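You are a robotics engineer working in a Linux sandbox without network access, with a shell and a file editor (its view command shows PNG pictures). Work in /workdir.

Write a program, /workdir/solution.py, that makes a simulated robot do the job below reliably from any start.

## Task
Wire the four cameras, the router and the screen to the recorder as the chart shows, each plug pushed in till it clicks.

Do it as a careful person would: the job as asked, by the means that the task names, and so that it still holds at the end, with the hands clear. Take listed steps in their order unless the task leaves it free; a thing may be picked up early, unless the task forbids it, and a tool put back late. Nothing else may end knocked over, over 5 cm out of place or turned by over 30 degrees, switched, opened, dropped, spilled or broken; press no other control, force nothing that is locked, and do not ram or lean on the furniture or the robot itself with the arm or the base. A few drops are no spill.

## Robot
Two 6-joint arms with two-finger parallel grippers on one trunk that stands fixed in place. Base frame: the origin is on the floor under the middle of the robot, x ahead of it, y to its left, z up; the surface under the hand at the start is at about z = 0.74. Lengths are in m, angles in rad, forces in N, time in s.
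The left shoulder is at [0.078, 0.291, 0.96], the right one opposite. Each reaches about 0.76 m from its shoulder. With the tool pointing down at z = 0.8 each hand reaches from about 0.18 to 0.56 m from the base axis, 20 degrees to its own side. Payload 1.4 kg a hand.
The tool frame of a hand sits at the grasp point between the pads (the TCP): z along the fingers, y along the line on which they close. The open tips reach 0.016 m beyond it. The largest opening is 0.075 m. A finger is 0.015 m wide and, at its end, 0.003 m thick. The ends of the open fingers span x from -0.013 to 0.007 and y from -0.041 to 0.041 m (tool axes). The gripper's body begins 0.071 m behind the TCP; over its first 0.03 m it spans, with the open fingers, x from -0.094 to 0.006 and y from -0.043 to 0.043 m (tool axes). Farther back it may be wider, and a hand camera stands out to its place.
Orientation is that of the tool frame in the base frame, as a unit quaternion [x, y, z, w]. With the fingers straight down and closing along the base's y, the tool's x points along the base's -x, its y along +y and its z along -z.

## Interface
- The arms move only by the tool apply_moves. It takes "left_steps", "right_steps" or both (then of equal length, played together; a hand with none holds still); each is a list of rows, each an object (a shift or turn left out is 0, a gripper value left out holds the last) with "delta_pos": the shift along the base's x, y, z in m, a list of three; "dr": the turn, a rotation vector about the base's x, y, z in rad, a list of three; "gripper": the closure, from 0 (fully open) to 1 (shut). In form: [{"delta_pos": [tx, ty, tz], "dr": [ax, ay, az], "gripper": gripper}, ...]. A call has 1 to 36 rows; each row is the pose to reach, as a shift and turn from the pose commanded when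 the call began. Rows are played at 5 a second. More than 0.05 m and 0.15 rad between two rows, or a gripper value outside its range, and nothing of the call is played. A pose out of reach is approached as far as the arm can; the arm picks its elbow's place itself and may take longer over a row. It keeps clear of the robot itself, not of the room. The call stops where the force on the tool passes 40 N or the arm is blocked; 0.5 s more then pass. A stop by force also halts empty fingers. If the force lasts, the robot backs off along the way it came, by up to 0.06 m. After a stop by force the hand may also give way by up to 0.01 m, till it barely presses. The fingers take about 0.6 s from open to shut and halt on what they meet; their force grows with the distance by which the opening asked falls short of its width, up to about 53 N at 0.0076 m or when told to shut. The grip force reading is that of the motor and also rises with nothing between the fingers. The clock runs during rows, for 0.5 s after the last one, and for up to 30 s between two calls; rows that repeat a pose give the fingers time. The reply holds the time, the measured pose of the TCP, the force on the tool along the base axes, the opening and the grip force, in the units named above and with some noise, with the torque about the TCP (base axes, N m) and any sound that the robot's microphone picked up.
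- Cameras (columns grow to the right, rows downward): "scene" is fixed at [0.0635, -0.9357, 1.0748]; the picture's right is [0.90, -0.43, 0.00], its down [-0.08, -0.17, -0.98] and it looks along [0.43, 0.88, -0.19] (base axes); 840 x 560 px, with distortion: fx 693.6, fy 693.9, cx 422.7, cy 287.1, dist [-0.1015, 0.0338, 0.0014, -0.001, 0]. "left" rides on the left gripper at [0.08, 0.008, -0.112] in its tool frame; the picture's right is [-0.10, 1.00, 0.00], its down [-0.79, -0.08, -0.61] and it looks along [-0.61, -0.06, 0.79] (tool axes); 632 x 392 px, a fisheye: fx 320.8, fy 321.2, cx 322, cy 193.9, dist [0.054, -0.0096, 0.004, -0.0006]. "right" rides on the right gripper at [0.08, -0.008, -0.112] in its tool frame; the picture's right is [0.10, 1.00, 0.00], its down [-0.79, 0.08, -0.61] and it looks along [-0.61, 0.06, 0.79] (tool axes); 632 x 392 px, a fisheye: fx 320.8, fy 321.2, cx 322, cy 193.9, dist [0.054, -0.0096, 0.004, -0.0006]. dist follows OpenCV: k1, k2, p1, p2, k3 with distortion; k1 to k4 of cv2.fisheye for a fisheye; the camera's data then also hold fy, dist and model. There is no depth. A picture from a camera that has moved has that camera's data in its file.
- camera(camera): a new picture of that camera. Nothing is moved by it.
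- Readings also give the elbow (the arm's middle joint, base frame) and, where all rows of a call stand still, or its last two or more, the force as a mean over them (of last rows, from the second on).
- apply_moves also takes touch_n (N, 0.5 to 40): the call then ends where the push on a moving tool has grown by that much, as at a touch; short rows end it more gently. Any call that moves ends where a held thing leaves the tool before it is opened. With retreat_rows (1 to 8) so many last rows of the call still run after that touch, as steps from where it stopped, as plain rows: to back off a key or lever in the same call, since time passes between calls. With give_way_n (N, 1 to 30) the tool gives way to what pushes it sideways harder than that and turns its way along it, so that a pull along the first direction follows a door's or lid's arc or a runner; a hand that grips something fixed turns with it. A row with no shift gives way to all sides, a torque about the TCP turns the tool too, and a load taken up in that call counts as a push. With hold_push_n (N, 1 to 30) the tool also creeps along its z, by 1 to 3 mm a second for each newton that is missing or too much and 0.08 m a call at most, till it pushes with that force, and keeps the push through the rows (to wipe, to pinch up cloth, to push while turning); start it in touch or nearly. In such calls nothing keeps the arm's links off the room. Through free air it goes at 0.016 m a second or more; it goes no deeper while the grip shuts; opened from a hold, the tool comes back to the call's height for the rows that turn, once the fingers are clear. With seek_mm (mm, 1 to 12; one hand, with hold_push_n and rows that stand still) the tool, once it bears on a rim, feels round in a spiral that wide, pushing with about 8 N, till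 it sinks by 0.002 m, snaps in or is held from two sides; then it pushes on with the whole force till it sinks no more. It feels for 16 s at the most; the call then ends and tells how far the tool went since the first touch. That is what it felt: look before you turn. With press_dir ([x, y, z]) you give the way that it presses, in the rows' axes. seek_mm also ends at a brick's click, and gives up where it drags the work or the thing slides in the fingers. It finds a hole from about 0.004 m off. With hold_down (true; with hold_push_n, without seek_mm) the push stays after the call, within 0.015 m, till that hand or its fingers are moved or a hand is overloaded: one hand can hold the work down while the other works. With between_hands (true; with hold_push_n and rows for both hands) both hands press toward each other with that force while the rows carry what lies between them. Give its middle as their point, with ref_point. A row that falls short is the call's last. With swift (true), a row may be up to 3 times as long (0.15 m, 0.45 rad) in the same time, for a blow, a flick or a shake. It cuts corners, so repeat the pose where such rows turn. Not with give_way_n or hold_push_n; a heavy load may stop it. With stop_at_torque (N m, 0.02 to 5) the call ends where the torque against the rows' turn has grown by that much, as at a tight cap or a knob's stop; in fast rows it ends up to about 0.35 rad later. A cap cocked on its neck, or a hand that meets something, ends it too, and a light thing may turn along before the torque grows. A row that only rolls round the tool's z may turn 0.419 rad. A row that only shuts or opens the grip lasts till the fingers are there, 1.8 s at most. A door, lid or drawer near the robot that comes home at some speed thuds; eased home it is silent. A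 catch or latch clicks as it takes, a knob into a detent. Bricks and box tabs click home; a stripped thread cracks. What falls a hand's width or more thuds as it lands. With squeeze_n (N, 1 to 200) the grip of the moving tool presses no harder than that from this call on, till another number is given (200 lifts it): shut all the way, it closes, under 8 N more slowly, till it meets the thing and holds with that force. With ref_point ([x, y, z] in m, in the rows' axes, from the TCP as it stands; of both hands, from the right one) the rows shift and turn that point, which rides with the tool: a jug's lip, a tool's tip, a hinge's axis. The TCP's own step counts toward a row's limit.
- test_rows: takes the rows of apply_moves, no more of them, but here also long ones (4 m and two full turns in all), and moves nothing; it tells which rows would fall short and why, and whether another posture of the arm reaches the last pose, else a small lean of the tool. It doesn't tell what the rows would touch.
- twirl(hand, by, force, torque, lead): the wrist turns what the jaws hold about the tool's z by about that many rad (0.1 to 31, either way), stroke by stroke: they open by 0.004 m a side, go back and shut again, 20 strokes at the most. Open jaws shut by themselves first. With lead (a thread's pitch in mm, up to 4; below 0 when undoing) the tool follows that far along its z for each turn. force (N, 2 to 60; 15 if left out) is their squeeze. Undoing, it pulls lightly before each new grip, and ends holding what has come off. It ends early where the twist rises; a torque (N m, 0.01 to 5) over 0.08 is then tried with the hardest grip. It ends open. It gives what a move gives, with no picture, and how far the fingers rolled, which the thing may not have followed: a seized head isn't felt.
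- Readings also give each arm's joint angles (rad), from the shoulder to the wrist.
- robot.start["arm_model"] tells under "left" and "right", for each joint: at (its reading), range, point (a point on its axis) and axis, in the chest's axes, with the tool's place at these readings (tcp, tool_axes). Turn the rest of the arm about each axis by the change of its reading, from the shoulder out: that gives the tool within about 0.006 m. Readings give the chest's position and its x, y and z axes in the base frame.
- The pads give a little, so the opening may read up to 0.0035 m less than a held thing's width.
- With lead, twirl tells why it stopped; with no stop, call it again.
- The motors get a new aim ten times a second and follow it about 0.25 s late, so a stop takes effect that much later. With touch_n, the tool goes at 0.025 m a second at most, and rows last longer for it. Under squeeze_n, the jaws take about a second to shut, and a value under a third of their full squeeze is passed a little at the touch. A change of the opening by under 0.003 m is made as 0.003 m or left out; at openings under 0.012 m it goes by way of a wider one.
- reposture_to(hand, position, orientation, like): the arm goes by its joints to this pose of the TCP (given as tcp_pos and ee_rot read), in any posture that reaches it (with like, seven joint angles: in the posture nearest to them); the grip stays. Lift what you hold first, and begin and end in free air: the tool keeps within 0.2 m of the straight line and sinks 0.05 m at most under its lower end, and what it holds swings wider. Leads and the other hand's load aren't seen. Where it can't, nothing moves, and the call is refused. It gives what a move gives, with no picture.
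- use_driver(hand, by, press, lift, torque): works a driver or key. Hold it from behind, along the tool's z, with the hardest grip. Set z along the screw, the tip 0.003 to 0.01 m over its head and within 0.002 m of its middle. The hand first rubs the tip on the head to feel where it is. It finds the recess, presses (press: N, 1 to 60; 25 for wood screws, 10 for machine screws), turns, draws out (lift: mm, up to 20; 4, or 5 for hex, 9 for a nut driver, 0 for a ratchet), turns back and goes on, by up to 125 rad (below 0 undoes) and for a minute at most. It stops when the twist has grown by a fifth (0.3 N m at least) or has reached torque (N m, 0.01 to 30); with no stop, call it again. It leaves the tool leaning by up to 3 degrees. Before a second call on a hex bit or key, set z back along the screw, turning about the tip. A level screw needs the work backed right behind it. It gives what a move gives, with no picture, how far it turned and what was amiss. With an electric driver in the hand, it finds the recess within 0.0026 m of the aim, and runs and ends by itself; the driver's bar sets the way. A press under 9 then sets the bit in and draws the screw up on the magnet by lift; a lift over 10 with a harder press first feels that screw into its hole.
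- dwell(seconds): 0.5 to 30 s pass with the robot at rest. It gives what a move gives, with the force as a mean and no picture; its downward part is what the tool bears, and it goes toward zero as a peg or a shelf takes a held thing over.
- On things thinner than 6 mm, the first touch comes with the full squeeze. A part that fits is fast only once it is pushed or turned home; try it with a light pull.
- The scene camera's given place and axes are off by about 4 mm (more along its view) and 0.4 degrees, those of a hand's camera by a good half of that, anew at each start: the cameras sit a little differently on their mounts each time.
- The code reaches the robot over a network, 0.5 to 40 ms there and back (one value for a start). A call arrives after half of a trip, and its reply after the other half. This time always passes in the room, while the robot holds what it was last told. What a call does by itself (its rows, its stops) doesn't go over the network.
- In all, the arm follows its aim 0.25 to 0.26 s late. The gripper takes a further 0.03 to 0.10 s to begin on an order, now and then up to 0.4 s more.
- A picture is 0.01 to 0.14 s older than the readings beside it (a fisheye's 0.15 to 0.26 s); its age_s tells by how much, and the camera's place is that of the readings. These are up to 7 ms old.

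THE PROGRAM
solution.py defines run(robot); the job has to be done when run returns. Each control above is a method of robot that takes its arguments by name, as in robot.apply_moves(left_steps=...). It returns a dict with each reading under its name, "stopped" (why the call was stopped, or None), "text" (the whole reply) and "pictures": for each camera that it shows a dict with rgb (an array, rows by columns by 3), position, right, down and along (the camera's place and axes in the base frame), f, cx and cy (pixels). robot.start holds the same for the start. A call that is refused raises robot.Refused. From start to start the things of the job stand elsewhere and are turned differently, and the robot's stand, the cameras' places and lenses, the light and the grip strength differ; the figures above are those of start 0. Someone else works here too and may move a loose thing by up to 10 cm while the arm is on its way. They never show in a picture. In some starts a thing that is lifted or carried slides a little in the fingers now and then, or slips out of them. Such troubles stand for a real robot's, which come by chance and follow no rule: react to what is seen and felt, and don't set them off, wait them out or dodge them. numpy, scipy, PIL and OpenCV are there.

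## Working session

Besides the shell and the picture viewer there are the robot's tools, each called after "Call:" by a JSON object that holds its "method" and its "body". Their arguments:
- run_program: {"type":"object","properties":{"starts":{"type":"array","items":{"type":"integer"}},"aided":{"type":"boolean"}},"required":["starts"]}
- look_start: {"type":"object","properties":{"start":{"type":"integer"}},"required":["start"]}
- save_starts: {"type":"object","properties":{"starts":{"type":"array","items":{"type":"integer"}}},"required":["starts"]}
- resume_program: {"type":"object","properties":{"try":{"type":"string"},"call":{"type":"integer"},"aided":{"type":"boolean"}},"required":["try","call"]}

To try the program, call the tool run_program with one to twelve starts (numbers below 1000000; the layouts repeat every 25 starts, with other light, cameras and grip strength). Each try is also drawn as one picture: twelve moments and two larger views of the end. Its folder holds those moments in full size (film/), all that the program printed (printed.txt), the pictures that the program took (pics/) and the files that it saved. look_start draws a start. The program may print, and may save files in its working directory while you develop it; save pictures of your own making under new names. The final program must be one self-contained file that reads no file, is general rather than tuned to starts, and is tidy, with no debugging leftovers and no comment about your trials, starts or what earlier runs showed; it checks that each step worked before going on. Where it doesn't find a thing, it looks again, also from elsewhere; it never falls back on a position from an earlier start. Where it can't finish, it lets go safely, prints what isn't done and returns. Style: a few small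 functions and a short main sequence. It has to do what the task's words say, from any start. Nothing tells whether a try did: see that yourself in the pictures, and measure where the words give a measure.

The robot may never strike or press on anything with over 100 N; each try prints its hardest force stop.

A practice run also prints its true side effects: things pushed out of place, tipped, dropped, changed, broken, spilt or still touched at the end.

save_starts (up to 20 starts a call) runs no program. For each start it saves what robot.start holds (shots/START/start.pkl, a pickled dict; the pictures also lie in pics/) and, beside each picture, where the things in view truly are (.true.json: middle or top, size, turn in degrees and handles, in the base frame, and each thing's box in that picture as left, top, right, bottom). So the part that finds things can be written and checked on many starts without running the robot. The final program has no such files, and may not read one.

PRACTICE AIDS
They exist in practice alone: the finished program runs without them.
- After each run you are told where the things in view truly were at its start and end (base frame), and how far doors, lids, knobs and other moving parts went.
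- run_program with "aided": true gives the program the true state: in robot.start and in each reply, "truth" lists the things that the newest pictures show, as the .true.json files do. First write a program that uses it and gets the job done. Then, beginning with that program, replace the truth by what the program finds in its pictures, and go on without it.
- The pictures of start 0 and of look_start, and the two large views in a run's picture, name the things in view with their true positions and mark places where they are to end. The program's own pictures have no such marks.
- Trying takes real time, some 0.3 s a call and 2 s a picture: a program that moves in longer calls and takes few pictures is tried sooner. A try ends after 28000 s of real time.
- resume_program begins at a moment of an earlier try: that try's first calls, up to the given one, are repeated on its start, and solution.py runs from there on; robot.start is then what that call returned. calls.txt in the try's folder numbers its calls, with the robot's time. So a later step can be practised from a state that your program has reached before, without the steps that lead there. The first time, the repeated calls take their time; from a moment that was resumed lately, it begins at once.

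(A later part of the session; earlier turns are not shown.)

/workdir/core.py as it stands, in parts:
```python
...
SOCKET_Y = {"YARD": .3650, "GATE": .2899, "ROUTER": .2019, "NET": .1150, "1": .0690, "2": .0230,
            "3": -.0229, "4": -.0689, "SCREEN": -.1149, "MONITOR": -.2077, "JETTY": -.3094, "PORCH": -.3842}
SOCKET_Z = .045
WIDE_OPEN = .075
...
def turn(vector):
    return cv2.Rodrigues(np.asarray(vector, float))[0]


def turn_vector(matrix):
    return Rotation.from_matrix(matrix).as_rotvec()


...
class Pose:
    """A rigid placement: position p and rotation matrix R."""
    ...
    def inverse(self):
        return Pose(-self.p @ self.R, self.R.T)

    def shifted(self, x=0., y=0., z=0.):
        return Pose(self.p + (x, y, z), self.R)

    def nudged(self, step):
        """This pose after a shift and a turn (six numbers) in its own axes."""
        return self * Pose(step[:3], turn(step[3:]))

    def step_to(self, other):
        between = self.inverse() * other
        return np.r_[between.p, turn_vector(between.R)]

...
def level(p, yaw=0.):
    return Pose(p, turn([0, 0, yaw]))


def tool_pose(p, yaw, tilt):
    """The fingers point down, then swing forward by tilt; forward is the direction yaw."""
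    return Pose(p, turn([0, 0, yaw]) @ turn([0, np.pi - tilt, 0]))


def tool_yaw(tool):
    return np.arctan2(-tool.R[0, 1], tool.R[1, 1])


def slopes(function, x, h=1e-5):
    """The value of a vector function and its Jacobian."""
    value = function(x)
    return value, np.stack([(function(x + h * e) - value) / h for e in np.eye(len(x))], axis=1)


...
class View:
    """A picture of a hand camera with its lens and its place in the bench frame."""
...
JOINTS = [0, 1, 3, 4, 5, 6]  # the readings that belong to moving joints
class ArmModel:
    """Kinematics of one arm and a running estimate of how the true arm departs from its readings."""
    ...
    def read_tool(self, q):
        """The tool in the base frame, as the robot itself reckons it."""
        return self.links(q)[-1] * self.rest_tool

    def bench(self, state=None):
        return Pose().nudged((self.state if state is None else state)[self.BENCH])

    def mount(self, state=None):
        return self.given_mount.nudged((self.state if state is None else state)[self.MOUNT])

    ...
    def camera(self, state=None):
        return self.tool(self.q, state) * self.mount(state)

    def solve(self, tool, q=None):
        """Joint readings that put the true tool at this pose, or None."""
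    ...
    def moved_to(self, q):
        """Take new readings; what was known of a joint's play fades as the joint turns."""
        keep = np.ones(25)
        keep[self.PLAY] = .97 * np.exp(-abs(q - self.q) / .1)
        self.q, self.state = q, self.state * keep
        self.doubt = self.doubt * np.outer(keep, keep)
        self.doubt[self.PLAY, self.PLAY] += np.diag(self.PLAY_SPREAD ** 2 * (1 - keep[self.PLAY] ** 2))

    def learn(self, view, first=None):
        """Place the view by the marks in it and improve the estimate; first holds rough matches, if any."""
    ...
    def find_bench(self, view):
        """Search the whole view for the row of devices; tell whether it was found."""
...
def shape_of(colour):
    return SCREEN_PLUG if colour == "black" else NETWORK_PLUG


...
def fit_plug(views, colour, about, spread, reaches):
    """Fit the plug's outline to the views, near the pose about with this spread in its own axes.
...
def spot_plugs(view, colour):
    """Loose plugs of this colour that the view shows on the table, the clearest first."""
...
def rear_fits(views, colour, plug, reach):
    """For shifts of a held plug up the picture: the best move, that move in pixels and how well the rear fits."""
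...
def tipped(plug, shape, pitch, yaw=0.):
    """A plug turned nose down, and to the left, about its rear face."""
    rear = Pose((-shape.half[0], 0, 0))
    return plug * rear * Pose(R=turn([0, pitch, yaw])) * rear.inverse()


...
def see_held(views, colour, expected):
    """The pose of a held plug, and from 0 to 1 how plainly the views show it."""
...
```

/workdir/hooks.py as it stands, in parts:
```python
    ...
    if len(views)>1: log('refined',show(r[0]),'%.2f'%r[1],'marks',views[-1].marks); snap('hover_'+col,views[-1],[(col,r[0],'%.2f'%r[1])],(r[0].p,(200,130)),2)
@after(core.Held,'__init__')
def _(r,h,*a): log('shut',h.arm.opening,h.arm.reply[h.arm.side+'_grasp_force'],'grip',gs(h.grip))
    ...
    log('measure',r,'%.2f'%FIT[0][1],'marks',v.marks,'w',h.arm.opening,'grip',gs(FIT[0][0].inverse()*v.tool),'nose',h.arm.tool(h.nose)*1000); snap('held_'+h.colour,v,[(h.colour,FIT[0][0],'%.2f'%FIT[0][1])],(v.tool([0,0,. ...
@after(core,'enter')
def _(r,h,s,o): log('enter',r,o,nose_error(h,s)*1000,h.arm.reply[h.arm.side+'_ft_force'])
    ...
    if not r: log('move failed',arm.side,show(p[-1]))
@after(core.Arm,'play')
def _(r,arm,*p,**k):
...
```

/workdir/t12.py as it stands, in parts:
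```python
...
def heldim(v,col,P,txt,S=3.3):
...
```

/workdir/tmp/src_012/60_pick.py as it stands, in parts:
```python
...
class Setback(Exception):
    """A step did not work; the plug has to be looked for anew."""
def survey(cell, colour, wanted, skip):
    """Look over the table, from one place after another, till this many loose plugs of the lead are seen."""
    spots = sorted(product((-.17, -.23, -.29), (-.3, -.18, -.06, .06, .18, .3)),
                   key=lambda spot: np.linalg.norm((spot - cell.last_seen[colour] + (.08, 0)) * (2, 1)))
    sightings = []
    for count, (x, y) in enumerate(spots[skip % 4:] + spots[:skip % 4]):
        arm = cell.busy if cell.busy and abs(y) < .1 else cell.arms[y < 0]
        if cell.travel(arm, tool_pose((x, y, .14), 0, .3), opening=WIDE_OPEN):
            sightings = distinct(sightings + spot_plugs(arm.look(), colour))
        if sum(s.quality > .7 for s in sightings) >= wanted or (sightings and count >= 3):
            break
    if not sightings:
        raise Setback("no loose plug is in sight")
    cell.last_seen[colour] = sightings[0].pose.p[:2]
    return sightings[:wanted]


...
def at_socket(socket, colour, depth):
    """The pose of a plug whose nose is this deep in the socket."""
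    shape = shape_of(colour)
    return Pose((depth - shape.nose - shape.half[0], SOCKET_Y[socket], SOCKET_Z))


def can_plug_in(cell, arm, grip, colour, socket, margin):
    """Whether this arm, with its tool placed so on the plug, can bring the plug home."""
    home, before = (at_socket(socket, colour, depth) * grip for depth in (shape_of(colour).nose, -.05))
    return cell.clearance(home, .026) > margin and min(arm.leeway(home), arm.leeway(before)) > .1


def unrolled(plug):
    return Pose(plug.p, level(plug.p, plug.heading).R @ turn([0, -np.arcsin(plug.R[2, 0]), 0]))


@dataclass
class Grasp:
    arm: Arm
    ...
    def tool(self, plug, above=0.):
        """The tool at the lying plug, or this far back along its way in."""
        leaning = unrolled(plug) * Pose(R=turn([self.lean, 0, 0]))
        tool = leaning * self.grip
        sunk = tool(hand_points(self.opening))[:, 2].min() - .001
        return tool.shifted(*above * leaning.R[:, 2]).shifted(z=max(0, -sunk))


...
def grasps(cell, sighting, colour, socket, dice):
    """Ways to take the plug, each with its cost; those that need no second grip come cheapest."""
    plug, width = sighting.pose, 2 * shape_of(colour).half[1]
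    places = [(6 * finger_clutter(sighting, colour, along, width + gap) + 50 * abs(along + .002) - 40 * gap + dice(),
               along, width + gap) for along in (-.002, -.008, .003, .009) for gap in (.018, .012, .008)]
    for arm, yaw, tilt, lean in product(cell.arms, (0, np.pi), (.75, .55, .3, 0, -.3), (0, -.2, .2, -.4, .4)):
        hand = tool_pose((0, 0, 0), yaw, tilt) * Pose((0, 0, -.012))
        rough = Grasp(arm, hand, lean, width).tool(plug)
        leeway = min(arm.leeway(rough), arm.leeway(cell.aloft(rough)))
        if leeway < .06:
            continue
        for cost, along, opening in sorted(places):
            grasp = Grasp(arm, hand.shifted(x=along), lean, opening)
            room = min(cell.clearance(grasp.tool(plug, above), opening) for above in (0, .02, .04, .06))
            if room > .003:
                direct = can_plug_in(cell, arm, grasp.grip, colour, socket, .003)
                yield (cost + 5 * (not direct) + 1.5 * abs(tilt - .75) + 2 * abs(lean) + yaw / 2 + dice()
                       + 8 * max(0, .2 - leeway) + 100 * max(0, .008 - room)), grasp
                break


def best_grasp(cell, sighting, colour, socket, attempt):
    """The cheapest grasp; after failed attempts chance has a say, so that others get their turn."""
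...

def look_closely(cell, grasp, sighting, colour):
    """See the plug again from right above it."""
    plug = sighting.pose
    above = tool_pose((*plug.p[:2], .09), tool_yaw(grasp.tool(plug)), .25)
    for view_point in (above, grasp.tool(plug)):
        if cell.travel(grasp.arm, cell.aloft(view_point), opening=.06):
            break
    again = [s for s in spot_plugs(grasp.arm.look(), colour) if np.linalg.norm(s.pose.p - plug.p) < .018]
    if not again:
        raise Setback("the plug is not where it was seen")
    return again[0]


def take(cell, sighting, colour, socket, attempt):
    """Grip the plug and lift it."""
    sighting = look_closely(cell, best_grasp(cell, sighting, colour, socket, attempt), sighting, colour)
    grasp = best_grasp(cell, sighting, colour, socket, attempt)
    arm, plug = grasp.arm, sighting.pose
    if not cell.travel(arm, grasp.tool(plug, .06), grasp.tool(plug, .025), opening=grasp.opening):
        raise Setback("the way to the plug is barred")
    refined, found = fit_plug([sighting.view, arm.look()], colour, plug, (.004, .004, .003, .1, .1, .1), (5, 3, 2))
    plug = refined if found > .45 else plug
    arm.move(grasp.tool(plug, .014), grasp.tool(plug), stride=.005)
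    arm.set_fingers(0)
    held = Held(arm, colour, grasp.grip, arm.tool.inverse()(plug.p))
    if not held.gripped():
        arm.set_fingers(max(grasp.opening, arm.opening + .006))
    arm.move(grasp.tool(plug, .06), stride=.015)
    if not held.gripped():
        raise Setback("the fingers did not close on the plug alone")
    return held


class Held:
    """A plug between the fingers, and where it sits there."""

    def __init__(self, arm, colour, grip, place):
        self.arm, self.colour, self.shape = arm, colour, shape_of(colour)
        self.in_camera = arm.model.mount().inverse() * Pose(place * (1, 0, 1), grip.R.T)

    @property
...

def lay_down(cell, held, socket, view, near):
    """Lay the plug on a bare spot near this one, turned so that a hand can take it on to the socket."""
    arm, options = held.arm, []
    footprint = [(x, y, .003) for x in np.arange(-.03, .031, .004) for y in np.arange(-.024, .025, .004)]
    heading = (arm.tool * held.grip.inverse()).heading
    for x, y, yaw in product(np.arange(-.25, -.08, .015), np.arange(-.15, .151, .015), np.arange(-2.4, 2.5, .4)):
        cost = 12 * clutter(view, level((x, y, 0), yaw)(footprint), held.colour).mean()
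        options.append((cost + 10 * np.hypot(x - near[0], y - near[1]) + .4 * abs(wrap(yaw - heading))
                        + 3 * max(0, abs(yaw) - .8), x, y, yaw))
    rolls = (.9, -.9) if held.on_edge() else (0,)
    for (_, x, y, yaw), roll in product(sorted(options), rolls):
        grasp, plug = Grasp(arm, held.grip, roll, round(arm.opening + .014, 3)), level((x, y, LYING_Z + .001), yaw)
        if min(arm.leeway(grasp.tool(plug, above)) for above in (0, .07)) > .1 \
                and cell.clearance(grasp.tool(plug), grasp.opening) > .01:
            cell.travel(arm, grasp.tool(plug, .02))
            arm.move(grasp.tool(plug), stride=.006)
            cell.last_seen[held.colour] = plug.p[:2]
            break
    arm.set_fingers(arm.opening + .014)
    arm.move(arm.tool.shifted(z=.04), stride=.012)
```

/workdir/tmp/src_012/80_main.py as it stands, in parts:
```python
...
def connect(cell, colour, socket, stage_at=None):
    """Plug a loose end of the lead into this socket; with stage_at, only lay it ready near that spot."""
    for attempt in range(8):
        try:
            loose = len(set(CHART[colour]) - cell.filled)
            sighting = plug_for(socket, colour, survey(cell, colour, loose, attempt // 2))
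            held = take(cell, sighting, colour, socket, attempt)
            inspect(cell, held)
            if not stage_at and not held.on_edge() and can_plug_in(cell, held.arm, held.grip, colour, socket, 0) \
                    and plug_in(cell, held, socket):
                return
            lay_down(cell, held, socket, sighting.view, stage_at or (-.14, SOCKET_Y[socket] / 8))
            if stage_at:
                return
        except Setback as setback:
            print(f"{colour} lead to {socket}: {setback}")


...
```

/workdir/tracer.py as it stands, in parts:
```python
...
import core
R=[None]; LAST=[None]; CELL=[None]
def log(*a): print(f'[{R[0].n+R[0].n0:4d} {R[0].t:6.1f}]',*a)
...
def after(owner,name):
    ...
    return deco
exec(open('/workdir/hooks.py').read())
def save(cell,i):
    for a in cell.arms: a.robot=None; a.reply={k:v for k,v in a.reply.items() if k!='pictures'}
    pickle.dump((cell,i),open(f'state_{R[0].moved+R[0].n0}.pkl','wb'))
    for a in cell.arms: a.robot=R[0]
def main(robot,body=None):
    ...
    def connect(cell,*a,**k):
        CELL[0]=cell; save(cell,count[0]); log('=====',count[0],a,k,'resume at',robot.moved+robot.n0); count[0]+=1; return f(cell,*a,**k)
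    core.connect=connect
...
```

View /workdir/tmp/a.png

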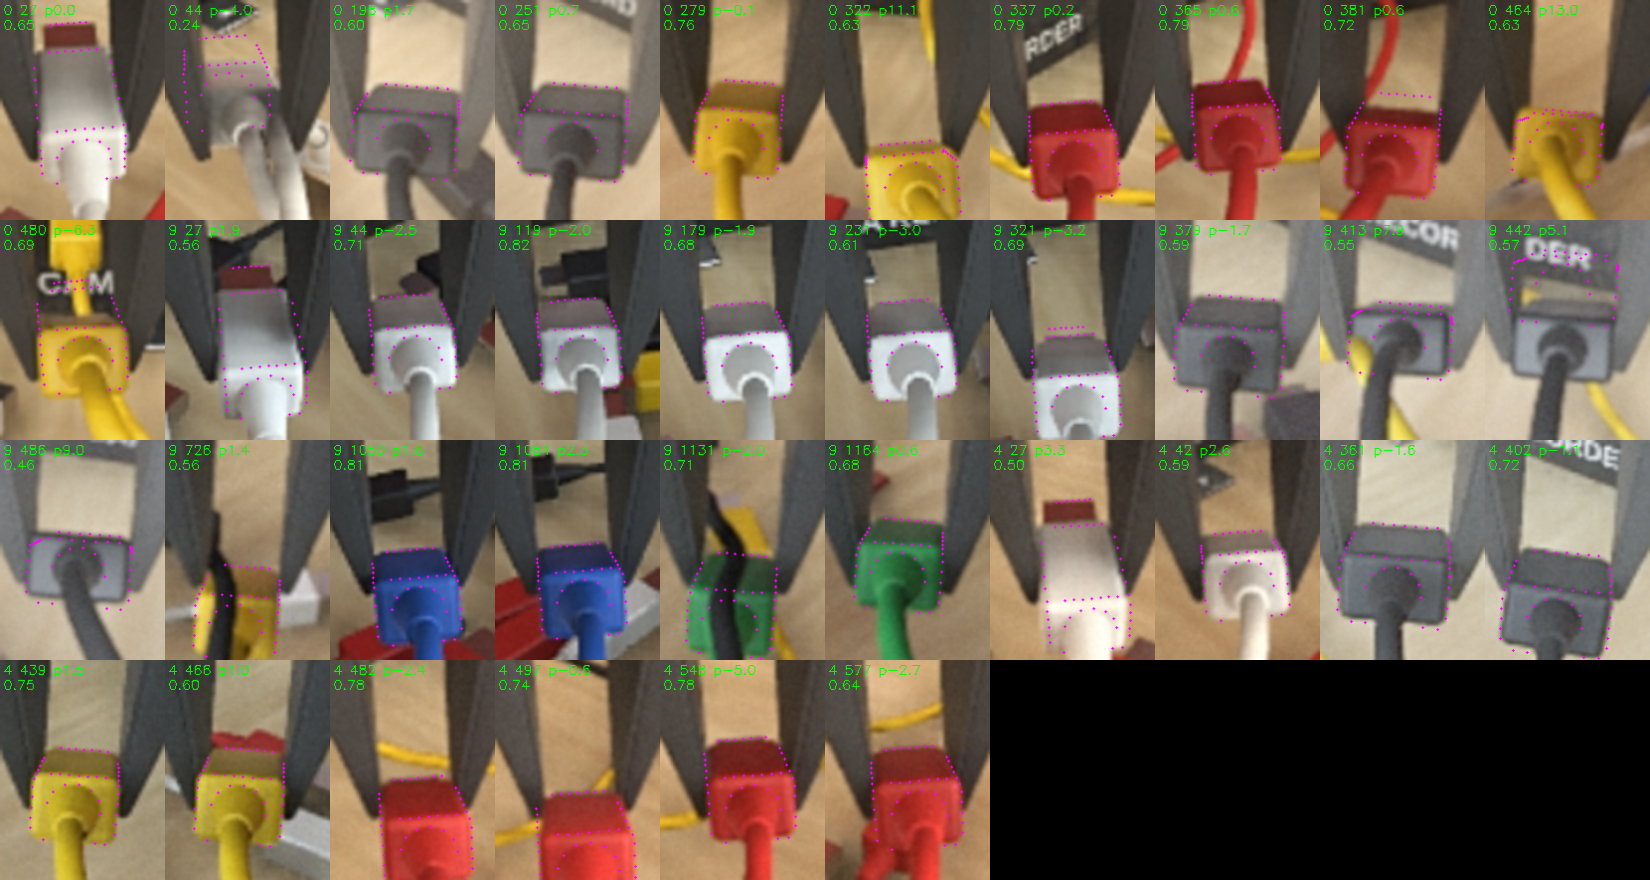

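```bash
cd /workdir && cat > src/50_arm.py <<'E'
# ---------------------------------------------------------------- moving an arm

class Arm:
    """One arm, moved by true poses in the bench frame."""

    STIFFNESS = np.array([80, 80, 80, 10, 10, 10])         # N m for each rad that a motor lags its aim
    GIVE = np.array([.11, .11, .11, .022, .04, .02])       # how far a link yields for each rad of that lag
    BACKLASH = np.array([.002, 0, 0, 0, .001, .001])
    LAG = np.array([.0065, .017, .009, .002, .008, .008])  # how far friction holds a moving link back
    TRIM = np.array([.012, .015, .015, .03, .03, .03])     # the most that one move corrects the aim by
    MOST_LAG = .47                                         # beyond this the arm counts as blocked

    def __init__(self, robot, side):
        self.robot, self.side = robot, side
        self.sign = 1 if side == "left" else -1
        self.model = ArmModel(robot.start, side)
        self.aim = self.motors = self.model.q
        self.slack = np.zeros(6)
        self.clicks = 0
        self.read(robot.start)

    def read(self, reply):
        motors = np.array(reply[self.side + "_joint angles"])[JOINTS]
        position, J = slopes(lambda angles: self.model.read_tool(angles).p, motors)
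        motors += J.T @ np.linalg.solve(J @ J.T + .02 * np.eye(3), reply[self.side + "_tcp_pos"] - position)
        if reply.get("stopped"):
            self.aim = motors
        self.slack = np.clip(self.slack + motors - self.motors, -self.BACKLASH, self.BACKLASH)
        self.model.moved_to(motors - self.slack - self.GIVE * (self.aim - motors))
        self.motors, self.opening, self.squeeze = motors, reply[self.side + "_width"], reply[self.side + "_grasp_force"]
        self.clicks += any(sound in str(reply.get("heard")) for sound in ("snap", "click"))

    @property
    def tool(self):
        return self.model.tool(self.model.q)

    def leeway(self, tool):
        return self.model.leeway(self.model.solve(tool))

    def picture(self):
        picture = self.robot.camera(camera=self.side)["pictures"][self.side]
        return View(picture, self.model.camera(), self.model.mount(), self.opening)

    def look(self):
        view = self.picture()
        self.model.learn(view)
        return view

    def rows(self, a, b):
        """Poses from one set of joint angles to another, each no farther from the last than a row may be."""
        end = self.model.read_tool(b)
        step = self.model.read_tool(a).step_to(end)
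        if np.linalg.norm(step[:3]) < .049 and np.linalg.norm(step[3:]) < .145:
            return [end]
        return self.rows(a, (a + b) / 2) + self.rows((a + b) / 2, b)

    def play(self, aims, opening=None):
        """Send the motors through these joint angles; tell whether nothing stopped them."""
        poses = [self.model.read_tool(self.aim)]
        for a, b in zip([self.aim] + aims, aims):
            poses += self.rows(a, b)
        grip = {} if opening is None else {"gripper": float(np.clip(1 - opening / WIDE_OPEN, 0, 1))}
        for first in range(0, len(poses) - 1, 36):
            start, *later = poses[first:first + 37]
            rows = [{"delta_pos": (pose.p - start.p).tolist(), "dr": turn_vector(pose.R @ start.R.T).tolist(), **grip}
                    for pose in later]
            reply = self.robot.apply_moves(**{self.side + "_steps": rows})
            if reply["stopped"]:
                break
        self.aim = aims[-1]
        self.read(reply)
        return not reply["stopped"]

    def set_fingers(self, opening):
        self.play([self.aim] * 3, opening)

    def aims_for(self, angles):
        """Aims that lead the joints through these angles by as much as friction holds them back."""
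        side, aims = np.clip((self.aim - self.model.q) / self.LAG, -1, 1), []
        for a, b in zip([self.model.q] + angles, angles):
            side = np.clip(side + (b - a) / .0015, -1, 1)
            aims.append(b + side * self.LAG)
        return aims

    def follow(self, angles, opening=None, free=True):
        """Go through these joint angles; what is left over after a move in free air corrects the next."""
        arrived = self.play(self.aims_for(angles + angles[-1:]), opening)
        if arrived and free:
            self.aim = self.aim + .8 * np.clip(self.model.q - angles[-1], -self.TRIM, self.TRIM)
        return arrived

    def move(self, *path, opening=None, stride=.035, free=True):
        """Go through these poses in straight lines, as far as the joints allow; tell whether the arm got there."""
        angles, last = [self.model.q], self.tool
        for goal in path:
            step = last.step_to(goal)
            count = int(max(np.linalg.norm(step[:3]) / stride, np.linalg.norm(step[3:]) / .11) + .95)
            for share in np.linspace(0, 1, max(count, goal is path[-1]) + 1)[1:]:
                q = self.model.solve(last.nudged(step * share), angles[-1])
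                angles += [q] if self.model.leeway(q) > .02 else []
            last = goal
        if q is not angles[-1]:
            return False
        easing = [q + share * (angles[-2] - q) for share in (.4, .1, 0)]
        return self.follow(angles[1:-1] + easing, opening, free)

    def creep(self, goal, run_up):
        """Come to a pose finely: every joint ends on a slow, steady turn."""
        q = self.model.solve(goal, self.model.q)
        run = q - self.model.solve(goal.shifted(*run_up), q)
        run = np.copysign(np.maximum(abs(run), .016), run)
        self.follow([q - share * run for share in np.r_[1, np.linspace(1, 0, 8)]])

    def strain(self, point):
        """How far the aims have to lead for this point of the tool to push along x with one newton."""
        return slopes(lambda q: self.model.tool(q)(point), self.model.q)[1][0] * (1 + self.GIVE) / self.STIFFNESS

    def push(self, poses, point, first, last):
        """Go through these poses, pushing along x at this point with a force that runs from first to last."""
        strain = self.strain(point)
        forces = np.minimum(np.linspace(first, last, len(poses) + 1)[1:], self.MOST_LAG / abs(strain).max())
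        aims = self.aims_for([self.model.solve(pose, self.model.q) for pose in poses])
        return self.play([aim + force * strain for aim, force in zip(aims, forces)])


# ---------------------------------------------------------------- keeping clear

# Boxes (lowest and highest corner) round the devices, the cameras' heads, the screen, the aerials and the chart.
FIXTURES = [((0, -.43, 0), (.3, .41, .075)), ((.013, .26, 0), (.3, .395, .165)), ((.013, -.415, 0), (.3, -.28, .165)),
            ((.043, -.275, 0), (.3, -.14, .182)), ((.057, .165, 0), (.3, .24, .133)), ((.128, -.43, 0), (.3, .41, .45))]


@lru_cache(None)
def hand_points(opening):
    """Points all over the fingers, the gripper's body and its camera, in the tool frame."""
    points = list(product(np.linspace(-.094, .006, 7), np.linspace(-.043, .043, 7), (-.071, -.101)))
    points += product((-.075, -.045, -.015), (-.03, 0, .03), (-.13, -.16, -.2))
    points += product((.068, .085, .1), (-.022, 0, .022), (-.102, -.118, -.134))
    for z in np.linspace(.016, -.064, 11):
        front = np.interp(-z, (-.016, 0, .035, .057), (-.004, -.013, -.048, -.094))
        thickness = np.interp(-z, (-.016, .056), (.003, .026))
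        for share, side, outer in product(np.linspace(0, 1, 6), (-1, 1), (0, 1)):
            y = side * (opening / 2 + outer * thickness * (1 - .6 * share))
            points.append((.006 + share * (front - .006), y, z))
    return np.array(points)


def aloft(tool):
    """The nearest pose above and before this one from which the hand can travel freely."""
    tool = Pose((min(tool.p[0], -.08), tool.p[1], max(tool.p[2], .085)), tool.R)
    return tool.shifted(x=-max(0, tool(hand_points(WIDE_OPEN))[:, 0].max() + .005))


class Cell:
    """Both arms, the sockets that they have filled and where the loose plugs were last seen."""

    def __init__(self, robot):
        self.arms = [Arm(robot, side) for side in ("left", "right")]
        self.busy = None
        self.filled = set()
        self.last_seen = {}

    def clearance(self, tool, opening):
        """The least distance from the hand to the devices and to the plugs in them."""
        plugs = [((-.042, SOCKET_Y[name] - .01, .038), (0, SOCKET_Y[name] + .01, .052)) for name in self.filled]
        boxes = np.array(FIXTURES + plugs)
        points = tool(hand_points(round(opening, 3)))[:, None]
        return np.maximum(boxes[:, 0] - points, points - boxes[:, 1]).max(axis=2).min()

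    def travel(self, arm, *path, opening=None):
        """Bring a hand over everything on the table to the path's first pose and along it."""
        start, end = aloft(arm.tool), aloft(path[0])
        angles = arm.model.solve(end)
        if min(arm.model.leeway(angles), arm.leeway(path[-1])) < .03:
            return False
        if self.busy is not arm:
            self.park()
        self.busy = arm
        way = [aloft(Pose(start.p + share * (end.p - start.p), arm.model.tool(q).R))
               for share in (1 / 3, 2 / 3) for q in [arm.model.q + share * (angles - arm.model.q)]]
        up, over = (Pose((*low.p[:2], high.p[2]), low.R) for low, high in ((arm.tool, start), (path[0], end)))
        return arm.move(up, start, *way, end, over, *path, opening=opening)

    def park(self):
        """Take the arm that has been working out of the other's way."""
        if self.busy:
            any(self.travel(self.busy, parked(self.busy)) for _ in range(3))
        self.busy = None


def parked(arm):
    """A pose where a hand is clear of everything."""
    return arm.model.bench().inverse() * tool_pose((.3, arm.sign * .4, .97), arm.sign * .3, .2)


def find_devices(cell, arm):
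    """Let an arm find the row of devices and learn its own errors; tell whether it did."""
    for x, y, tilt in ((.31, .16, .7), (.28, .1, .8), (.33, .22, .6), (.26, .2, .9)):
        arm.move(arm.model.bench().inverse() * tool_pose((x, arm.sign * y - .05, .93), 0, tilt))
        if arm.model.find_bench(arm.picture()):
            cell.busy = arm
            for y, yaw in ((.1, -.8), (.22, .5)):
                arm.move(tool_pose((-.14, arm.sign * y, .12), arm.sign * yaw, .6))
                arm.look()
            cell.park()
            return True
    return False


E
python - <<'E'
p='/workdir/src/60_pick.py'; s=open(p).read()
s=s.replace('''    spots = sorted(product((-.17, -.23, -.29), (-.3, -.18, -.06, .06, .18, .3)),
                   key=lambda spot: np.linalg.norm((spot - cell.last_seen[colour] + (.08, 0)) * (2, 1)))''','''    likely = cell.last_seen.get(colour, np.array([-.15, 0]))
    spots = sorted(product((-.17, -.23, -.29), (-.3, -.18, -.06, .06, .18, .3)),
                   key=lambda spot: np.linalg.norm((spot - likely + (.08, 0)) * (2, 1)))''')
s=s.replace("[:, 2].min() - .001\n","[:, 2].min()\n")
a=s.index("def can_plug_in"); b=s.index("@dataclass\nclass Grasp")
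s=s[:a]+'''PAD = (0, 0, .012)  # the spot between the fingertips that holds a plug's middle


def can_plug_in(cell, arm, grip, colour, socket, margin):
    """Whether this arm, with its tool placed so on the plug, can bring the plug home."""
    along, _, above = grip(PAD)
    if not (abs(along) < .0075 and above < .0045 and grip.R[0, 2] > .35 and grip.R[1, 1] > 0):
        return False
    home, before = (at_socket(socket, colour, depth) * grip for depth in (shape_of(colour).nose, -.05))
    return cell.clearance(home, .026) > margin and min(arm.leeway(home), arm.leeway(aloft(before))) > .1


'''+s[b:]
s=s.replace("leaning = unrolled(plug) *","leaning = level(plug.p, plug.heading) *")
s=s.replace('''50 * abs(along + .002) - 40 * gap + dice(),
               along, width + gap) for along in (-.002, -.008, .003, .009) for gap in (.018, .012, .008)]''','''(along / .008) ** 2 - 40 * gap + dice(),
               along, width + gap) for along in (0, -.004, .004, -.009, .009) for gap in (.018, .012, .008)]''')
s=s.replace("(.75, .55, .3, 0, -.3)","(.72, .58, .44, .2, 0, -.3)").replace("abs(tilt - .75)","abs(tilt - .72)").replace("cell.aloft(","aloft(")
a=s.index("def look_closely"); b=s.index("def lay_down")
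s=s[:a]+'''def look_closely(cell, grasp, sighting, colour):
    """See the plug again from right above it."""
    plug = sighting.pose
    above = tool_pose((*plug.p[:2], .09), tool_yaw(grasp.tool(plug)), .25)
    if not any(cell.travel(grasp.arm, aloft(pose), opening=.06) for pose in (above, grasp.tool(plug))):
        raise Setback("the way to the plug is barred")
    again = [s for s in spot_plugs(grasp.arm.look(), colour) if np.linalg.norm(s.pose.p - plug.p) < .018]
    if not again:
        raise Setback("the plug is not where it was seen")
    return again[0]


def set_down(arm, goal):
    """Lower the hand till the fingertips just touch the table."""
    goal = goal.shifted(z=-.001)
    arm.move(goal.shifted(z=.012), goal, stride=.005, free=False)
    miss = goal.p - arm.tool.p
    if np.linalg.norm(miss) > .002:
        arm.move(goal.shifted(*np.clip(miss, -.004, .004)), free=False)


def take(cell, sighting, colour, socket, attempt):
    """Grip the plug and lift it."""
    sighting = look_closely(cell, best_grasp(cell, sighting, colour, socket, attempt), sighting, colour)
    grasp = best_grasp(cell, sighting, colour, socket, attempt)
    arm, plug = grasp.arm, level(sighting.pose.p, sighting.pose.heading)
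    if not cell.travel(arm, grasp.tool(plug, .06), grasp.tool(plug, .025), opening=grasp.opening):
        raise Setback("the way to the plug is barred")
    refined, found = fit_plug([sighting.view, arm.look()], colour, plug, (.004, .004, .002, .04, .04, .1), (5, 3, 2))
    plug = refined if found > .45 else plug
    set_down(arm, grasp.tool(plug.shifted(z=-.003)))
    place = arm.tool.inverse()(plug.p)
    arm.set_fingers(0)
    held = Held(arm, colour, Pose(place * (1, 0, 1), grasp.grip.R.T))
    if not held.gripped():
        arm.set_fingers(max(grasp.opening, arm.opening + .006))
        arm.move(grasp.tool(plug, .05), stride=.015)
        raise Setback("the fingers did not close on the plug alone")
    arm.move(grasp.tool(plug, .05), stride=.015)
    return held


class Held:
    """A plug between the fingers, and where it sits there."""

    def __init__(self, arm, colour, in_tool):
        self.arm, self.colour, self.shape = arm, colour, shape_of(colour)
        self.in_camera = self.as_gripped = arm.model.mount().inverse() * in_tool

    @property
    def grip(self):
        return (self.arm.model.mount() * self.in_camera).inverse()

    @property
    def nose(self):
        """The tip of the nose in the tool frame."""
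        return self.grip.inverse()((self.shape.half[0] + self.shape.nose, 0, 0))

    def gripped(self):
        return self.arm.squeeze > 15 and .0095 < self.arm.opening < 2 * self.shape.half[1] + .003

    def check(self):
        if not self.gripped():
            raise Setback("the plug slipped out of the fingers")

    def on_edge(self):
        return self.arm.opening < 2 * self.shape.half[2] + .0005

    def measure(self, views):
        """See where the plug sits in the fingers; tell whether it sits well and was seen well."""
        plug, plainness = see_held(views, self.colour, self.as_gripped)
        if plainness > .45:
            self.in_camera = plug
        return plainness > .45 and -.25 < self.as_gripped.step_to(plug)[4] < .14

    def slip(self, view):
        """How far the plug's rear has moved in the fingers since it was measured."""
        moves, _, scores = rear_fits([view], self.colour, self.in_camera, .009)
        return moves[(scores - .06 * (np.linalg.norm(moves, axis=1) > .002)).argmax()]


'''+s[b:]
s=s.replace("arm.move(grasp.tool(plug), stride=.006)","arm.move(grasp.tool(plug), stride=.006, free=False)")
open(p,'w').write(s)
E
cat > src/70_insert.py <<'E'
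# ---------------------------------------------------------------- plugging in

def nose_error(held, socket):
    """Where the nose is, from the middle of the socket's mouth."""
    return held.arm.tool(held.nose) - (0, SOCKET_Y[socket], SOCKET_Z)


def inspect(cell, held):
    """See the plug against two patches of the table; tell whether it sits well in the fingers."""
    arm, views = held.arm, []
    (x, y, _), yaw = arm.tool.p, tool_yaw(arm.tool)
    for z, tilt, swing in ((.085, .3, 0), (.1, .4, .25)):
        heading = yaw - np.copysign(swing, yaw)
        pose = tool_pose((min(x, -.05 - .12 * np.cos(heading)), y, z), heading, tilt)
        cell.travel(arm, aloft(pose)) or cell.travel(arm, aloft(Pose(pose.p, arm.tool.R)))
        held.check()
        views.append(arm.look())
    return not held.on_edge() and held.measure(views)


def line_up(held, socket, offset):
    """Bring the nose to just before the socket's mouth; tell whether the plug still sits as it did."""
    arm = held.arm
    for _ in range(4):
        arm.creep(at_socket(socket, held.colour, -.004).shifted(0, *offset) * held.grip, (-.016, 0, 0))
        held.check()
        if np.linalg.norm(held.slip(arm.look())) > .0011:
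            return False
        if all(abs(nose_error(held, socket)[1:] - offset) < (.0006, .0012)):
            break
    return True


def enter(held, socket, offset):
    """Feed the nose forward; if too high, it slides down the front into the socket.  Tell whether it may be in."""
    arm, error = held.arm, nose_error(held, socket)
    aims = []
    for depth in np.arange(-.002, .0101, .0015):
        q = arm.model.solve(arm.tool.shifted(*(depth, *offset) - error), arm.model.q)
        aims.append(arm.aim + q - arm.model.q)
    strain = arm.strain(held.nose)
    arm.play(aims + [aims[-1] + force * strain for force in (1, 2, 2)])
    depth, _, height = nose_error(held, socket)
    return depth > .0015 and abs(height) < .004


def square_up(held, socket):
    """With the nose in the socket, take the plug to lie on the line from its rear face to the socket's middle."""
    held.check()
    held.in_camera = held.in_camera.shifted(*held.slip(held.arm.look()))
    pitch = nose_error(held, socket)[2] / (2 * held.shape.half[0] + held.shape.nose)
    held.in_camera = tipped(held.in_camera, held.shape, pitch)
    return abs(pitch) < .12


def press_home(held, socket):
    """Push ever harder, rocking the plug a little about its nose, till it clicks; tell whether it did."""
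    arm, clicks, force = held.arm, held.arm.clicks, 2
    nose = Pose((held.shape.half[0] + held.shape.nose, 0, 0))
    for harder, rock in ((6, 0), (10, 0), (14, .02), (18, .035), (22, .035), (26, .05)):
        if arm.clicks > clicks or not square_up(held, socket):
            break
        plug = at_socket(socket, held.colour, nose_error(held, socket)[0] + .002)
        turns = [turn([0, rock * np.sin(a), rock / 2 * np.sin(2 * a)]) for a in np.linspace(0, 2 * np.pi, 11 if rock else 5)[1:]]
        pushing = arm.push([plug * nose * Pose(R=R) * nose.inverse() * held.grip for R in turns], held.nose, force, harder)
        force = harder * pushing
        if not pushing:
            break
    arm.push([arm.tool] * 5, held.nose, force, 0)
    return arm.clicks > clicks


def let_go(arm):
    arm.set_fingers(arm.opening + .012)
    arm.move(arm.tool.shifted(x=-.012, z=.035), stride=.012)


def plug_in(cell, held, socket):
    """Carry the plug to its socket, push it home and let go; tell whether it clicked."""
    arm = held.arm
    for offset in ((0, .001), (0, .0025), (.001, .001), (-.001, .001)):
        if not (inspect(cell, held) and can_plug_in(cell, arm, held.grip, held.colour, socket, -.001)):
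            return False
        before = at_socket(socket, held.colour, -.022) * held.grip
        if cell.travel(arm, before) and arm.look() and line_up(held, socket, offset):
            if enter(held, socket, offset) and press_home(held, socket):
                let_go(arm)
                cell.filled.add(socket)
                arm.look()
                return True
            arm.move(before, stride=.005)
    return False


E
python - <<'E'
p='/workdir/src/80_main.py'; s=open(p).read()
s=s.replace('''            inspect(cell, held)
            if not stage_at and not held.on_edge() and can_plug_in(cell, held.arm, held.grip, colour, socket, 0) \\
                    and plug_in(cell, held, socket):''','''            if not stage_at and plug_in(cell, held, socket):''').replace("range(8)","range(5)")
open(p,'w').write(s)
p='/workdir/hooks.py'; s=open(p).read()
a=s.index("@after(core.Held,'__init__')"); b=s.index("@after(core,'enter')")
s=s[:a]+'''from t12 import heldim
def gs(g): return f"pad {g(PAD)*1000} tilt {np.arcsin(g.R[0,2]):.2f}"
@after(core.Held,'__init__')
def _(r,h,*a): log('shut',h.arm.opening,h.arm.squeeze,gs(h.grip),'tipz %.1f'%(1000*h.arm.tool(hand_points(.016))[:,2].min()))
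def hsnap(tag,v,col,P,t):
    cv2.imwrite(f'dbg/{R[0].n+R[0].n0:04d}_{tag}_{col}.jpg',heldim(v,col,P,[f'{R[0].n+R[0].n0} {tag}',t]),[1,92])
@after(core,'see_held')
def _(r,vs,col,E):
    d=E.step_to(r[0]); log('measure %.2f'%r[1],d[:3]*1000,np.degrees(d[3:]),gs((vs[0].mount*r[0]).inverse())); hsnap('held',vs[-1],col,r[0],'%.2f'%r[1])
@after(core.Held,'slip')
def _(r,h,v):
    log('   slip',r@h.in_camera.R*1000,'marks',v.marks,'nose',h.arm.tool(h.nose)*1000); hsnap('slip',v,h.colour,h.in_camera.shifted(*r),'')
@after(core.Arm,'push')
def _(r,arm,poses,point,f0,f1): log('   push',f1,'nose',arm.tool(point)*1000,'ang',np.degrees(turn_vector(arm.tool.R@poses[-1].R.T)),arm.reply[arm.side+'_ft_force'])
@after(core.Arm,'read')
def _(r,arm,reply): arm.reply=reply
'''+s[b:]
s=s[:s.index("@after(core.Arm,'play')")]+'''@after(core.Arm,'follow')
def _(r,arm,angles,*p,**k):
    e=arm.model.q-angles[-1]
    if abs(e).max()>.03: log('   off',(e*1000).round(),arm.reply[arm.side+'_ft_force'],'tcp',arm.tool.p*1000)
'''
open(p,'w').write(s)
p='/workdir/tracer.py'; s=open(p).read()
s=s.replace("        CELL[0]=cell; save(","        if robot.t>LIMIT: return\n        CELL[0]=cell; save(").replace("R=[None];","LIMIT=float(open('/workdir/tmp/limit').read()); R=[None];")
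open(p,'w').write(s)
E
echo 300 > tmp/limit; sh build.sh; python -c "import tracer"
```

```text
(no output)
```

Call:
{"method": "run_program", "body": {"starts": [9,4]}}

```text
start 9: the program ran to its end; ended at 461 s after 234 calls; force stops 2, the hardest at 42 N; side effects: none; picture: runs/013_start9/film.png
truly, at the start (base frame, m): blue lead middle [0.356, 0.192, 0.743]; blue plug middle [0.304, 0.05, 0.746], turned 167.0 degrees; blue plug middle [0.343, 0.042, 0.746], turned 167.0 degrees; yellow lead middle [0.4, -0.244, 0.743]; yellow plug middle [0.384, -0.093, 0.746], turned 1.0 degrees; yellow plug middle [0.424, -0.097, 0.746], turned -2.0 degrees; green lead middle [0.279, -0.3, 0.743]; green plug middle [0.306, -0.151, 0.746], turned -18.0 degrees; green plug middle [0.344, -0.164, 0.746], turned -18.0 degrees; red lead middle [0.417, 0.163, 0.743]; red plug middle [0.384, 0.016, 0.746], turned 175.0 degrees; red plug middle [0.424, 0.012, 0.746], turned 175.0 degrees; white lead middle [0.503, 0.137, 0.743]; white plug middle [0.472, -0.006, 0.746], turned 166.0 degrees; white plug middle [0.511, -0.015, 0.746], turned 166.0 degrees; black lead middle [0.467, -0.244, 0.743]
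truly, at the end (base frame, m): blue lead middle [0.353, 0.191, 0.743]; blue plug middle [0.305, 0.049, 0.746], turned 167.0 degrees; blue plug middle [0.329, 0.042, 0.746], turned 163.0 degrees; yellow lead middle [0.398, -0.249, 0.743]; yellow plug middle [0.382, -0.102, 0.746], turned -7.0 degrees; yellow plug middle [0.427, -0.097, 0.746], turned -4.0 degrees; green lead middle [0.279, -0.3, 0.743]; green plug middle [0.306, -0.151, 0.746], turned -18.0 degrees; green plug middle [0.344, -0.164, 0.746], turned -18.0 degrees; red lead middle [0.408, 0.169, 0.743]; red plug middle [0.383, 0.022, 0.746], turned 176.0 degrees; red plug middle [0.399, 0.019, 0.746], turned 174.0 degrees; white lead middle [0.276, 0.014, 0.752]; white plug middle [0.385, -0.068, 0.752], turned 70.0 degrees; white plug middle [0.416, -0.04, 0.748], turned -31.0 degrees; black lead middle [0.467, -0.244, 0.743]

start 4: the program ran to its end; ended at 388 s after 236 calls; force stops 3, the hardest at 56 N; side effects: none; picture: runs/013_start4/film.png
truly, at the start (base frame, m): blue lead middle [0.346, 0.153, 0.744]; blue plug middle [0.254, 0.035, 0.746], turned 155.0 degrees; blue plug middle [0.281, 0.017, 0.747], turned 147.0 degrees; yellow lead middle [0.371, -0.301, 0.743]; yellow plug middle [0.332, -0.157, 0.746], turned 6.0 degrees; yellow plug middle [0.373, -0.149, 0.746], turned 3.0 degrees; green lead middle [0.302, -0.29, 0.743]; green plug middle [0.245, -0.147, 0.746], turned 19.0 degrees; green plug middle [0.282, -0.144, 0.746], turned 15.0 degrees; red lead middle [0.356, 0.112, 0.745]; red plug middle [0.334, -0.036, 0.746], turned -180.0 degrees; red plug middle [0.374, -0.039, 0.746], turned 178.0 degrees; white lead middle [0.461, 0.129,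 0.744]; white plug middle [0.423, -0.011, 0.746], turned 163.0 degrees; white plug middle [0.461, -0.023, 0.746], turned 163.0 degrees; black lead middle [0.446, -0.371, 0.743]
truly, at the end (base frame, m): blue lead middle [0.344, 0.153, 0.744]; blue plug middle [0.254, 0.035, 0.746], turned 155.0 degrees; blue plug middle [0.279, 0.017, 0.747], turned 151.0 degrees; yellow lead middle [0.371, -0.301, 0.743]; yellow plug middle [0.332, -0.157, 0.746], turned 6.0 degrees; yellow plug middle [0.373, -0.149, 0.746], turned 3.0 degrees; green lead middle [0.302, -0.29, 0.743]; green plug middle [0.245, -0.147, 0.746], turned 19.0 degrees; green plug middle [0.282, -0.144, 0.746], turned 15.0 degrees; red lead middle [0.346, 0.114, 0.745]; red plug middle [0.355, -0.031, 0.746], turned -168.0 degrees; red plug middle [0.379, -0.037, 0.746], turned -171.0 degrees; white lead middle [0.375, 0.105, 0.767]; white plug middle [0.486, 0.111, 0.785], turned -89.0 degrees; white plug middle [0.486, 0.025, 0.785], turned 90.0 degrees; black lead middle [0.446, -0.371, 0.743]
```

```bash
cd /workdir; cut -c1-150 runs/013_start9/out.txt | sed -n 1,75p; tail -1 runs/013_start9/out.txt
```

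```text
[   0    0.0] move failed left [-700.  500. -510.] ypr[-162.8   11.5 -180. ]
[   0    0.0] move failed right [-700. -300. -510.] ypr[162.8  11.5 180. ]
[   7   15.6] devices left True [ -0.7  -0.5  12.2 -70.3 -20.4  16.8 561.  -48.4 736.8]
[  14   29.6] devices right True [  0.2   2.3  16.7 -42.7   9.3 -79.8 555.  -43.1 738.8]
[  14   29.6] ===== 0 ('white', 'ROUTER') {} resume at 14
[  16   32.8] spot white marks 18 ['[-38.3  27.9   6.8] 41 q0.66']
[  18   36.3] spot white marks 16 ['[-75.9  35.3   5.5] -103 q0.87', '[-38.4  25.5   6.3] -103 q0.80']
[  18   36.3] grasp left grip [-5.1  0.  10.9] tilt 0.44 rev False lean 0.4 open 0.024 leeway 0.80 room 0.010
[  21   49.6] spot white marks 8 ['[-38.8  24.2   5.4] -104 q0.91', '[-78.   34.1   5.7] -104 q0.91']
[  21   49.6] grasp left grip [-5.1  0.  10.9] tilt 0.44 rev False lean 0.4 open 0.034 leeway 0.78 room 0.007
[  23   55.2] refined [-39.1  24.8   6.3] ypr[-103.6    1.6    2.9] 0.89 marks 6
[  26   60.5] shut 0.0148 56.1 pad [-0.2  0.   7.3] tilt 0.44 tipz 9.6
[  31   67.8] measure 0.42 [-0.7 -1.5 -1.1] [-0.5 -0.4  0. ] pad [0.8 0.4 5.9] tilt 0.43
[  31   67.8] FAILED ROUTER
[  35   77.3] laid [-145.    -1.    45.4] ypr[-45.7   0.4  -0.4]
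[  37   80.7] spot white marks 15 ['[-153.6   -8.     5.2] -84 q0.89', '[-74.    3.4   6.9] -75 q0.82']
[  37   80.7] grasp left grip [-9.1  0.  10.9] tilt 0.44 rev False lean 0 open 0.024 leeway 0.60 room 0.032
[  39   86.9] spot white marks 6 ['[-74.1   0.4   4.3] -76 q0.92', '[-158.2  -15.1    6.4] -90 q0.59']
[  39   86.9] grasp left grip [-5.1  0.  10.9] tilt 0.44 rev False lean 0 open 0.034 leeway 0.55 room 0.031
[  41   91.4] refined [-74.    0.6   4.8] ypr[-75.3  -1.1  -0.5] 0.82 marks 7
[  43   95.4] shut 0.0151 55.6 pad [0.4 0.  1.5] tilt 0.44 tipz 0.1
[  48  101.9] measure 0.58 [0.5 0.2 0.2] [-0.1  1.1  0.3] pad [-0.6 -0.3  0.7] tilt 0.46
[  52  109.1]    slip [-0.   0.4 -0. ] marks 14 nose [ -2.8 200.7  47.2]
[  54  111.8]    slip [-0.   0.4 -0. ] marks 16 nose [ -3.9 201.6  45.9]
[  55  114.9] enter True (0, 0.001) [ 4.3  1.2 -3.2] [-4.3, -0.7, 0.4]
[  56  114.9]    slip [-0.  0. -0.] marks 14 nose [  4.9 202.1  43.6]
[  57  116.4]    push 6 nose [  5.9 201.7  43.2] ang [-0.2  0.5  0.3] [-14.0, 1.6, -1.1]
[  58  116.4]    slip [-0.  0. -0.] marks 14 nose [  6.4 202.1  45. ]
[  59  117.9]    push 10 nose [  9.5 202.1  43.8] ang [-0.1  0.1  0.1] [-14.4, 0.7, 0.2]
[  60  117.9]    slip [-0.  0. -0.] marks 13 nose [  9.7 202.   45. ]
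[  61  120.6]    push 14 nose [ 10.4 202.6  43.2] ang [0.1 0.6 0. ] [-25.9, 3.4, 0.0]
[  62  120.6]    slip [-0.  0. -0.] marks 13 nose [ 10.4 201.9  44.9]
[  63  123.3]    push 18 nose [ 11.6 202.3  43.8] ang [-0.  -0.3  0.4] [-30.3, 3.0, -1.1]
[  64  123.3]    slip [-0.  0. -0.] marks 13 nose [ 12. 202.  45.]
[  65  126.0]    push 22 nose [ 11.9 201.9  44.3] ang [0.  0.1 0.6] [-30.3, 2.1, 0.1]
[  66  126.0]    slip [-0.  0. -0.] marks 13 nose [ 11.7 202.   45. ]
   [#67 t=127.0] {'stopped': 'stopped in row 2 (left hand): the force on the tool passed its limit at 40 N (the readings are from after the stop); the
[  67  127.0]    push 26 nose [ 10.8 202.6  47.6] ang [0.  1.9 0.3] [0.6, -1.5, 2.1]
[  68  128.5]    push 0 nose [ 11.  202.6  47.4] ang [ 0.  -0.1  0. ] [4.7, -0.9, 1.6]
[  68  128.5] press False [11.   0.7  2.4]
[  69  131.1]    off [  -8.   34.  -14. -127.   29.   -1.] [13.1, -3.2, -7.5] tcp [-26.  201.5  51.8]
   [#70 t=132.2] {'stopped': 'stopped in row 4 (left hand): the force on the tool passed its limit at 42 N (the readings are from after the stop); the
[  70  132.2]    off [ -70.  287. -257. -332.   58. -108.] [-3.9, 0.6, -1.8] tcp [-35.  196.1  57. ]
[  70  132.2] move failed left [-170.   201.5   85. ] ypr[-179.1   17.2 -180. ]
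[  71  134.8]    off [-27.  12.   6. -31.  -6. -13.] [4.4, -0.9, -1.0] tcp [-164.4  209.    81.4]
[  74  137.3] measure 0.49 [-0.4  0.1  0.6] [-0.1 -3.8 -0.2] pad [ 0.2  0.  -0.5] tilt 0.37
[  78  142.5]    slip [-0.6  0.  -0.7] marks 14 nose [ -2.2 202.3  48.2]
[  79  145.6] enter True (0, 0.0025) [ 5.   0.7 -3.2] [-5.2, 1.2, -1.1]
[  80  145.6]    slip [-0.6  0.  -0.7] marks 14 nose [  4.9 201.7  43. ]
[  81  147.1]    push 6 nose [  6.1 201.7  43.1] ang [-0.  -0.  -0.1] [-11.2, 0.9, 0.3]
[  82  147.1]    slip [-0.  0. -0.] marks 13 nose [  6.  201.6  44.8]
[  83  148.5]    push 10 nose [  6.1 201.3  43.6] ang [ 0.2  0.4 -0.2] [-24.4, 4.3, 0.1]
[  84  148.5]    slip [-0.  0. -0.] marks 13 nose [  5.8 201.6  45. ]
[  85  151.2]    push 14 nose [  6.1 201.9  43.8] ang [ 0.2 -0.  -0.2] [-30.2, 5.2, -0.2]
[  86  151.2]    slip [-0.  0. -0.] marks 13 nose [  6.1 201.6  45.1]
[  87  153.9]    push 18 nose [  6.6 201.5  44.5] ang [ 0.3 -0.3 -0.2] [-31.6, 3.6, 0.5]
[  88  153.9]    slip [-0.  0. -0.] marks 13 nose [  6.1 201.6  45. ]
[  89  156.6]    push 22 nose [  6.3 201.6  45. ] ang [ 0.2 -0.1 -0.3] [-25.1, 1.8, 0.6]
[  90  156.6]    slip [-0.  0. -0.] marks 13 nose [  6.1 201.7  45. ]
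[  91  159.3]    push 26 nose [  5.9 201.8  44.3] ang [ 0.4  0.1 -0.3] [-37.5, 6.2, -0.8]
[  92  161.4]    push 0 nose [  5.1 202.8  46.8] ang [-0.   0.   0.1] [-7.4, 1.2, -2.8]
[  92  161.4] press False [5.1 0.9 1.8]
[  97  168.2] measure 0.44 [-0.6  0.3  0.2] [-0.1 -4.4  0.2] pad [ 0.4 -0.3  0. ] tilt 0.36
[  97  168.2] FAILED ROUTER
[ 101  177.8] laid [-143.5   14.1   44.4] ypr[-22.5   0.2  -0.6]
[ 103  180.5] spot white marks 15 ['[-183.6  -13.8    5.5] -72 q0.91', '[-135.8   12.8    5.7] -50 q0.88']
[ 103  180.5] grasp left grip [-11.9   0.    9. ] tilt 0.72 rev False lean 0 open 0.034 leeway 1.12 room 0.095
[ 105  185.6] spot white marks 10 ['[-185.5  -15.8    7. ] -71 q0.80', '[-139.8    6.8    6. ] -42 q0.77']
[ 105  185.6] grasp left grip [-11.9   0.    9. ] tilt 0.72 rev False lean 0 open 0.034 leeway 1.12 room 0.102
[ 107  190.3] refined [-138.4    5.7    2.6] ypr[-39.2  -3.8  -8.7] 0.46 marks 9
[ 109  194.1] shut 0.012 56.5 pad [-4.4  0.   4.9] tilt 0.72 tipz 0.3
[ 114  200.8] FAILED ROUTER
[ 118  210.4] laid [-156.7   16.4   54.5] ypr[-22.8  -0.5  52.4]
[ 119  214.3]    off [  4.  13. -31.  17.   9.  13.] [-0.1, -0.3, 0.1] tcp [-228.8  -62.8  141.7]
[ 120  214.3] spot white marks 15 ['[-181.   -22.4    6.3] -83 q0.92', '[-161.5   26.6    6.5] 164 q0.72']
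[ 234  460.9] END real 933 cpu 67 missing {'GATE', 'JETTY', '3', '1', 'ROUTER', 'PORCH', '4', 'SCREEN', 'NET', '2', 'YARD', 'MONITOR'}
```

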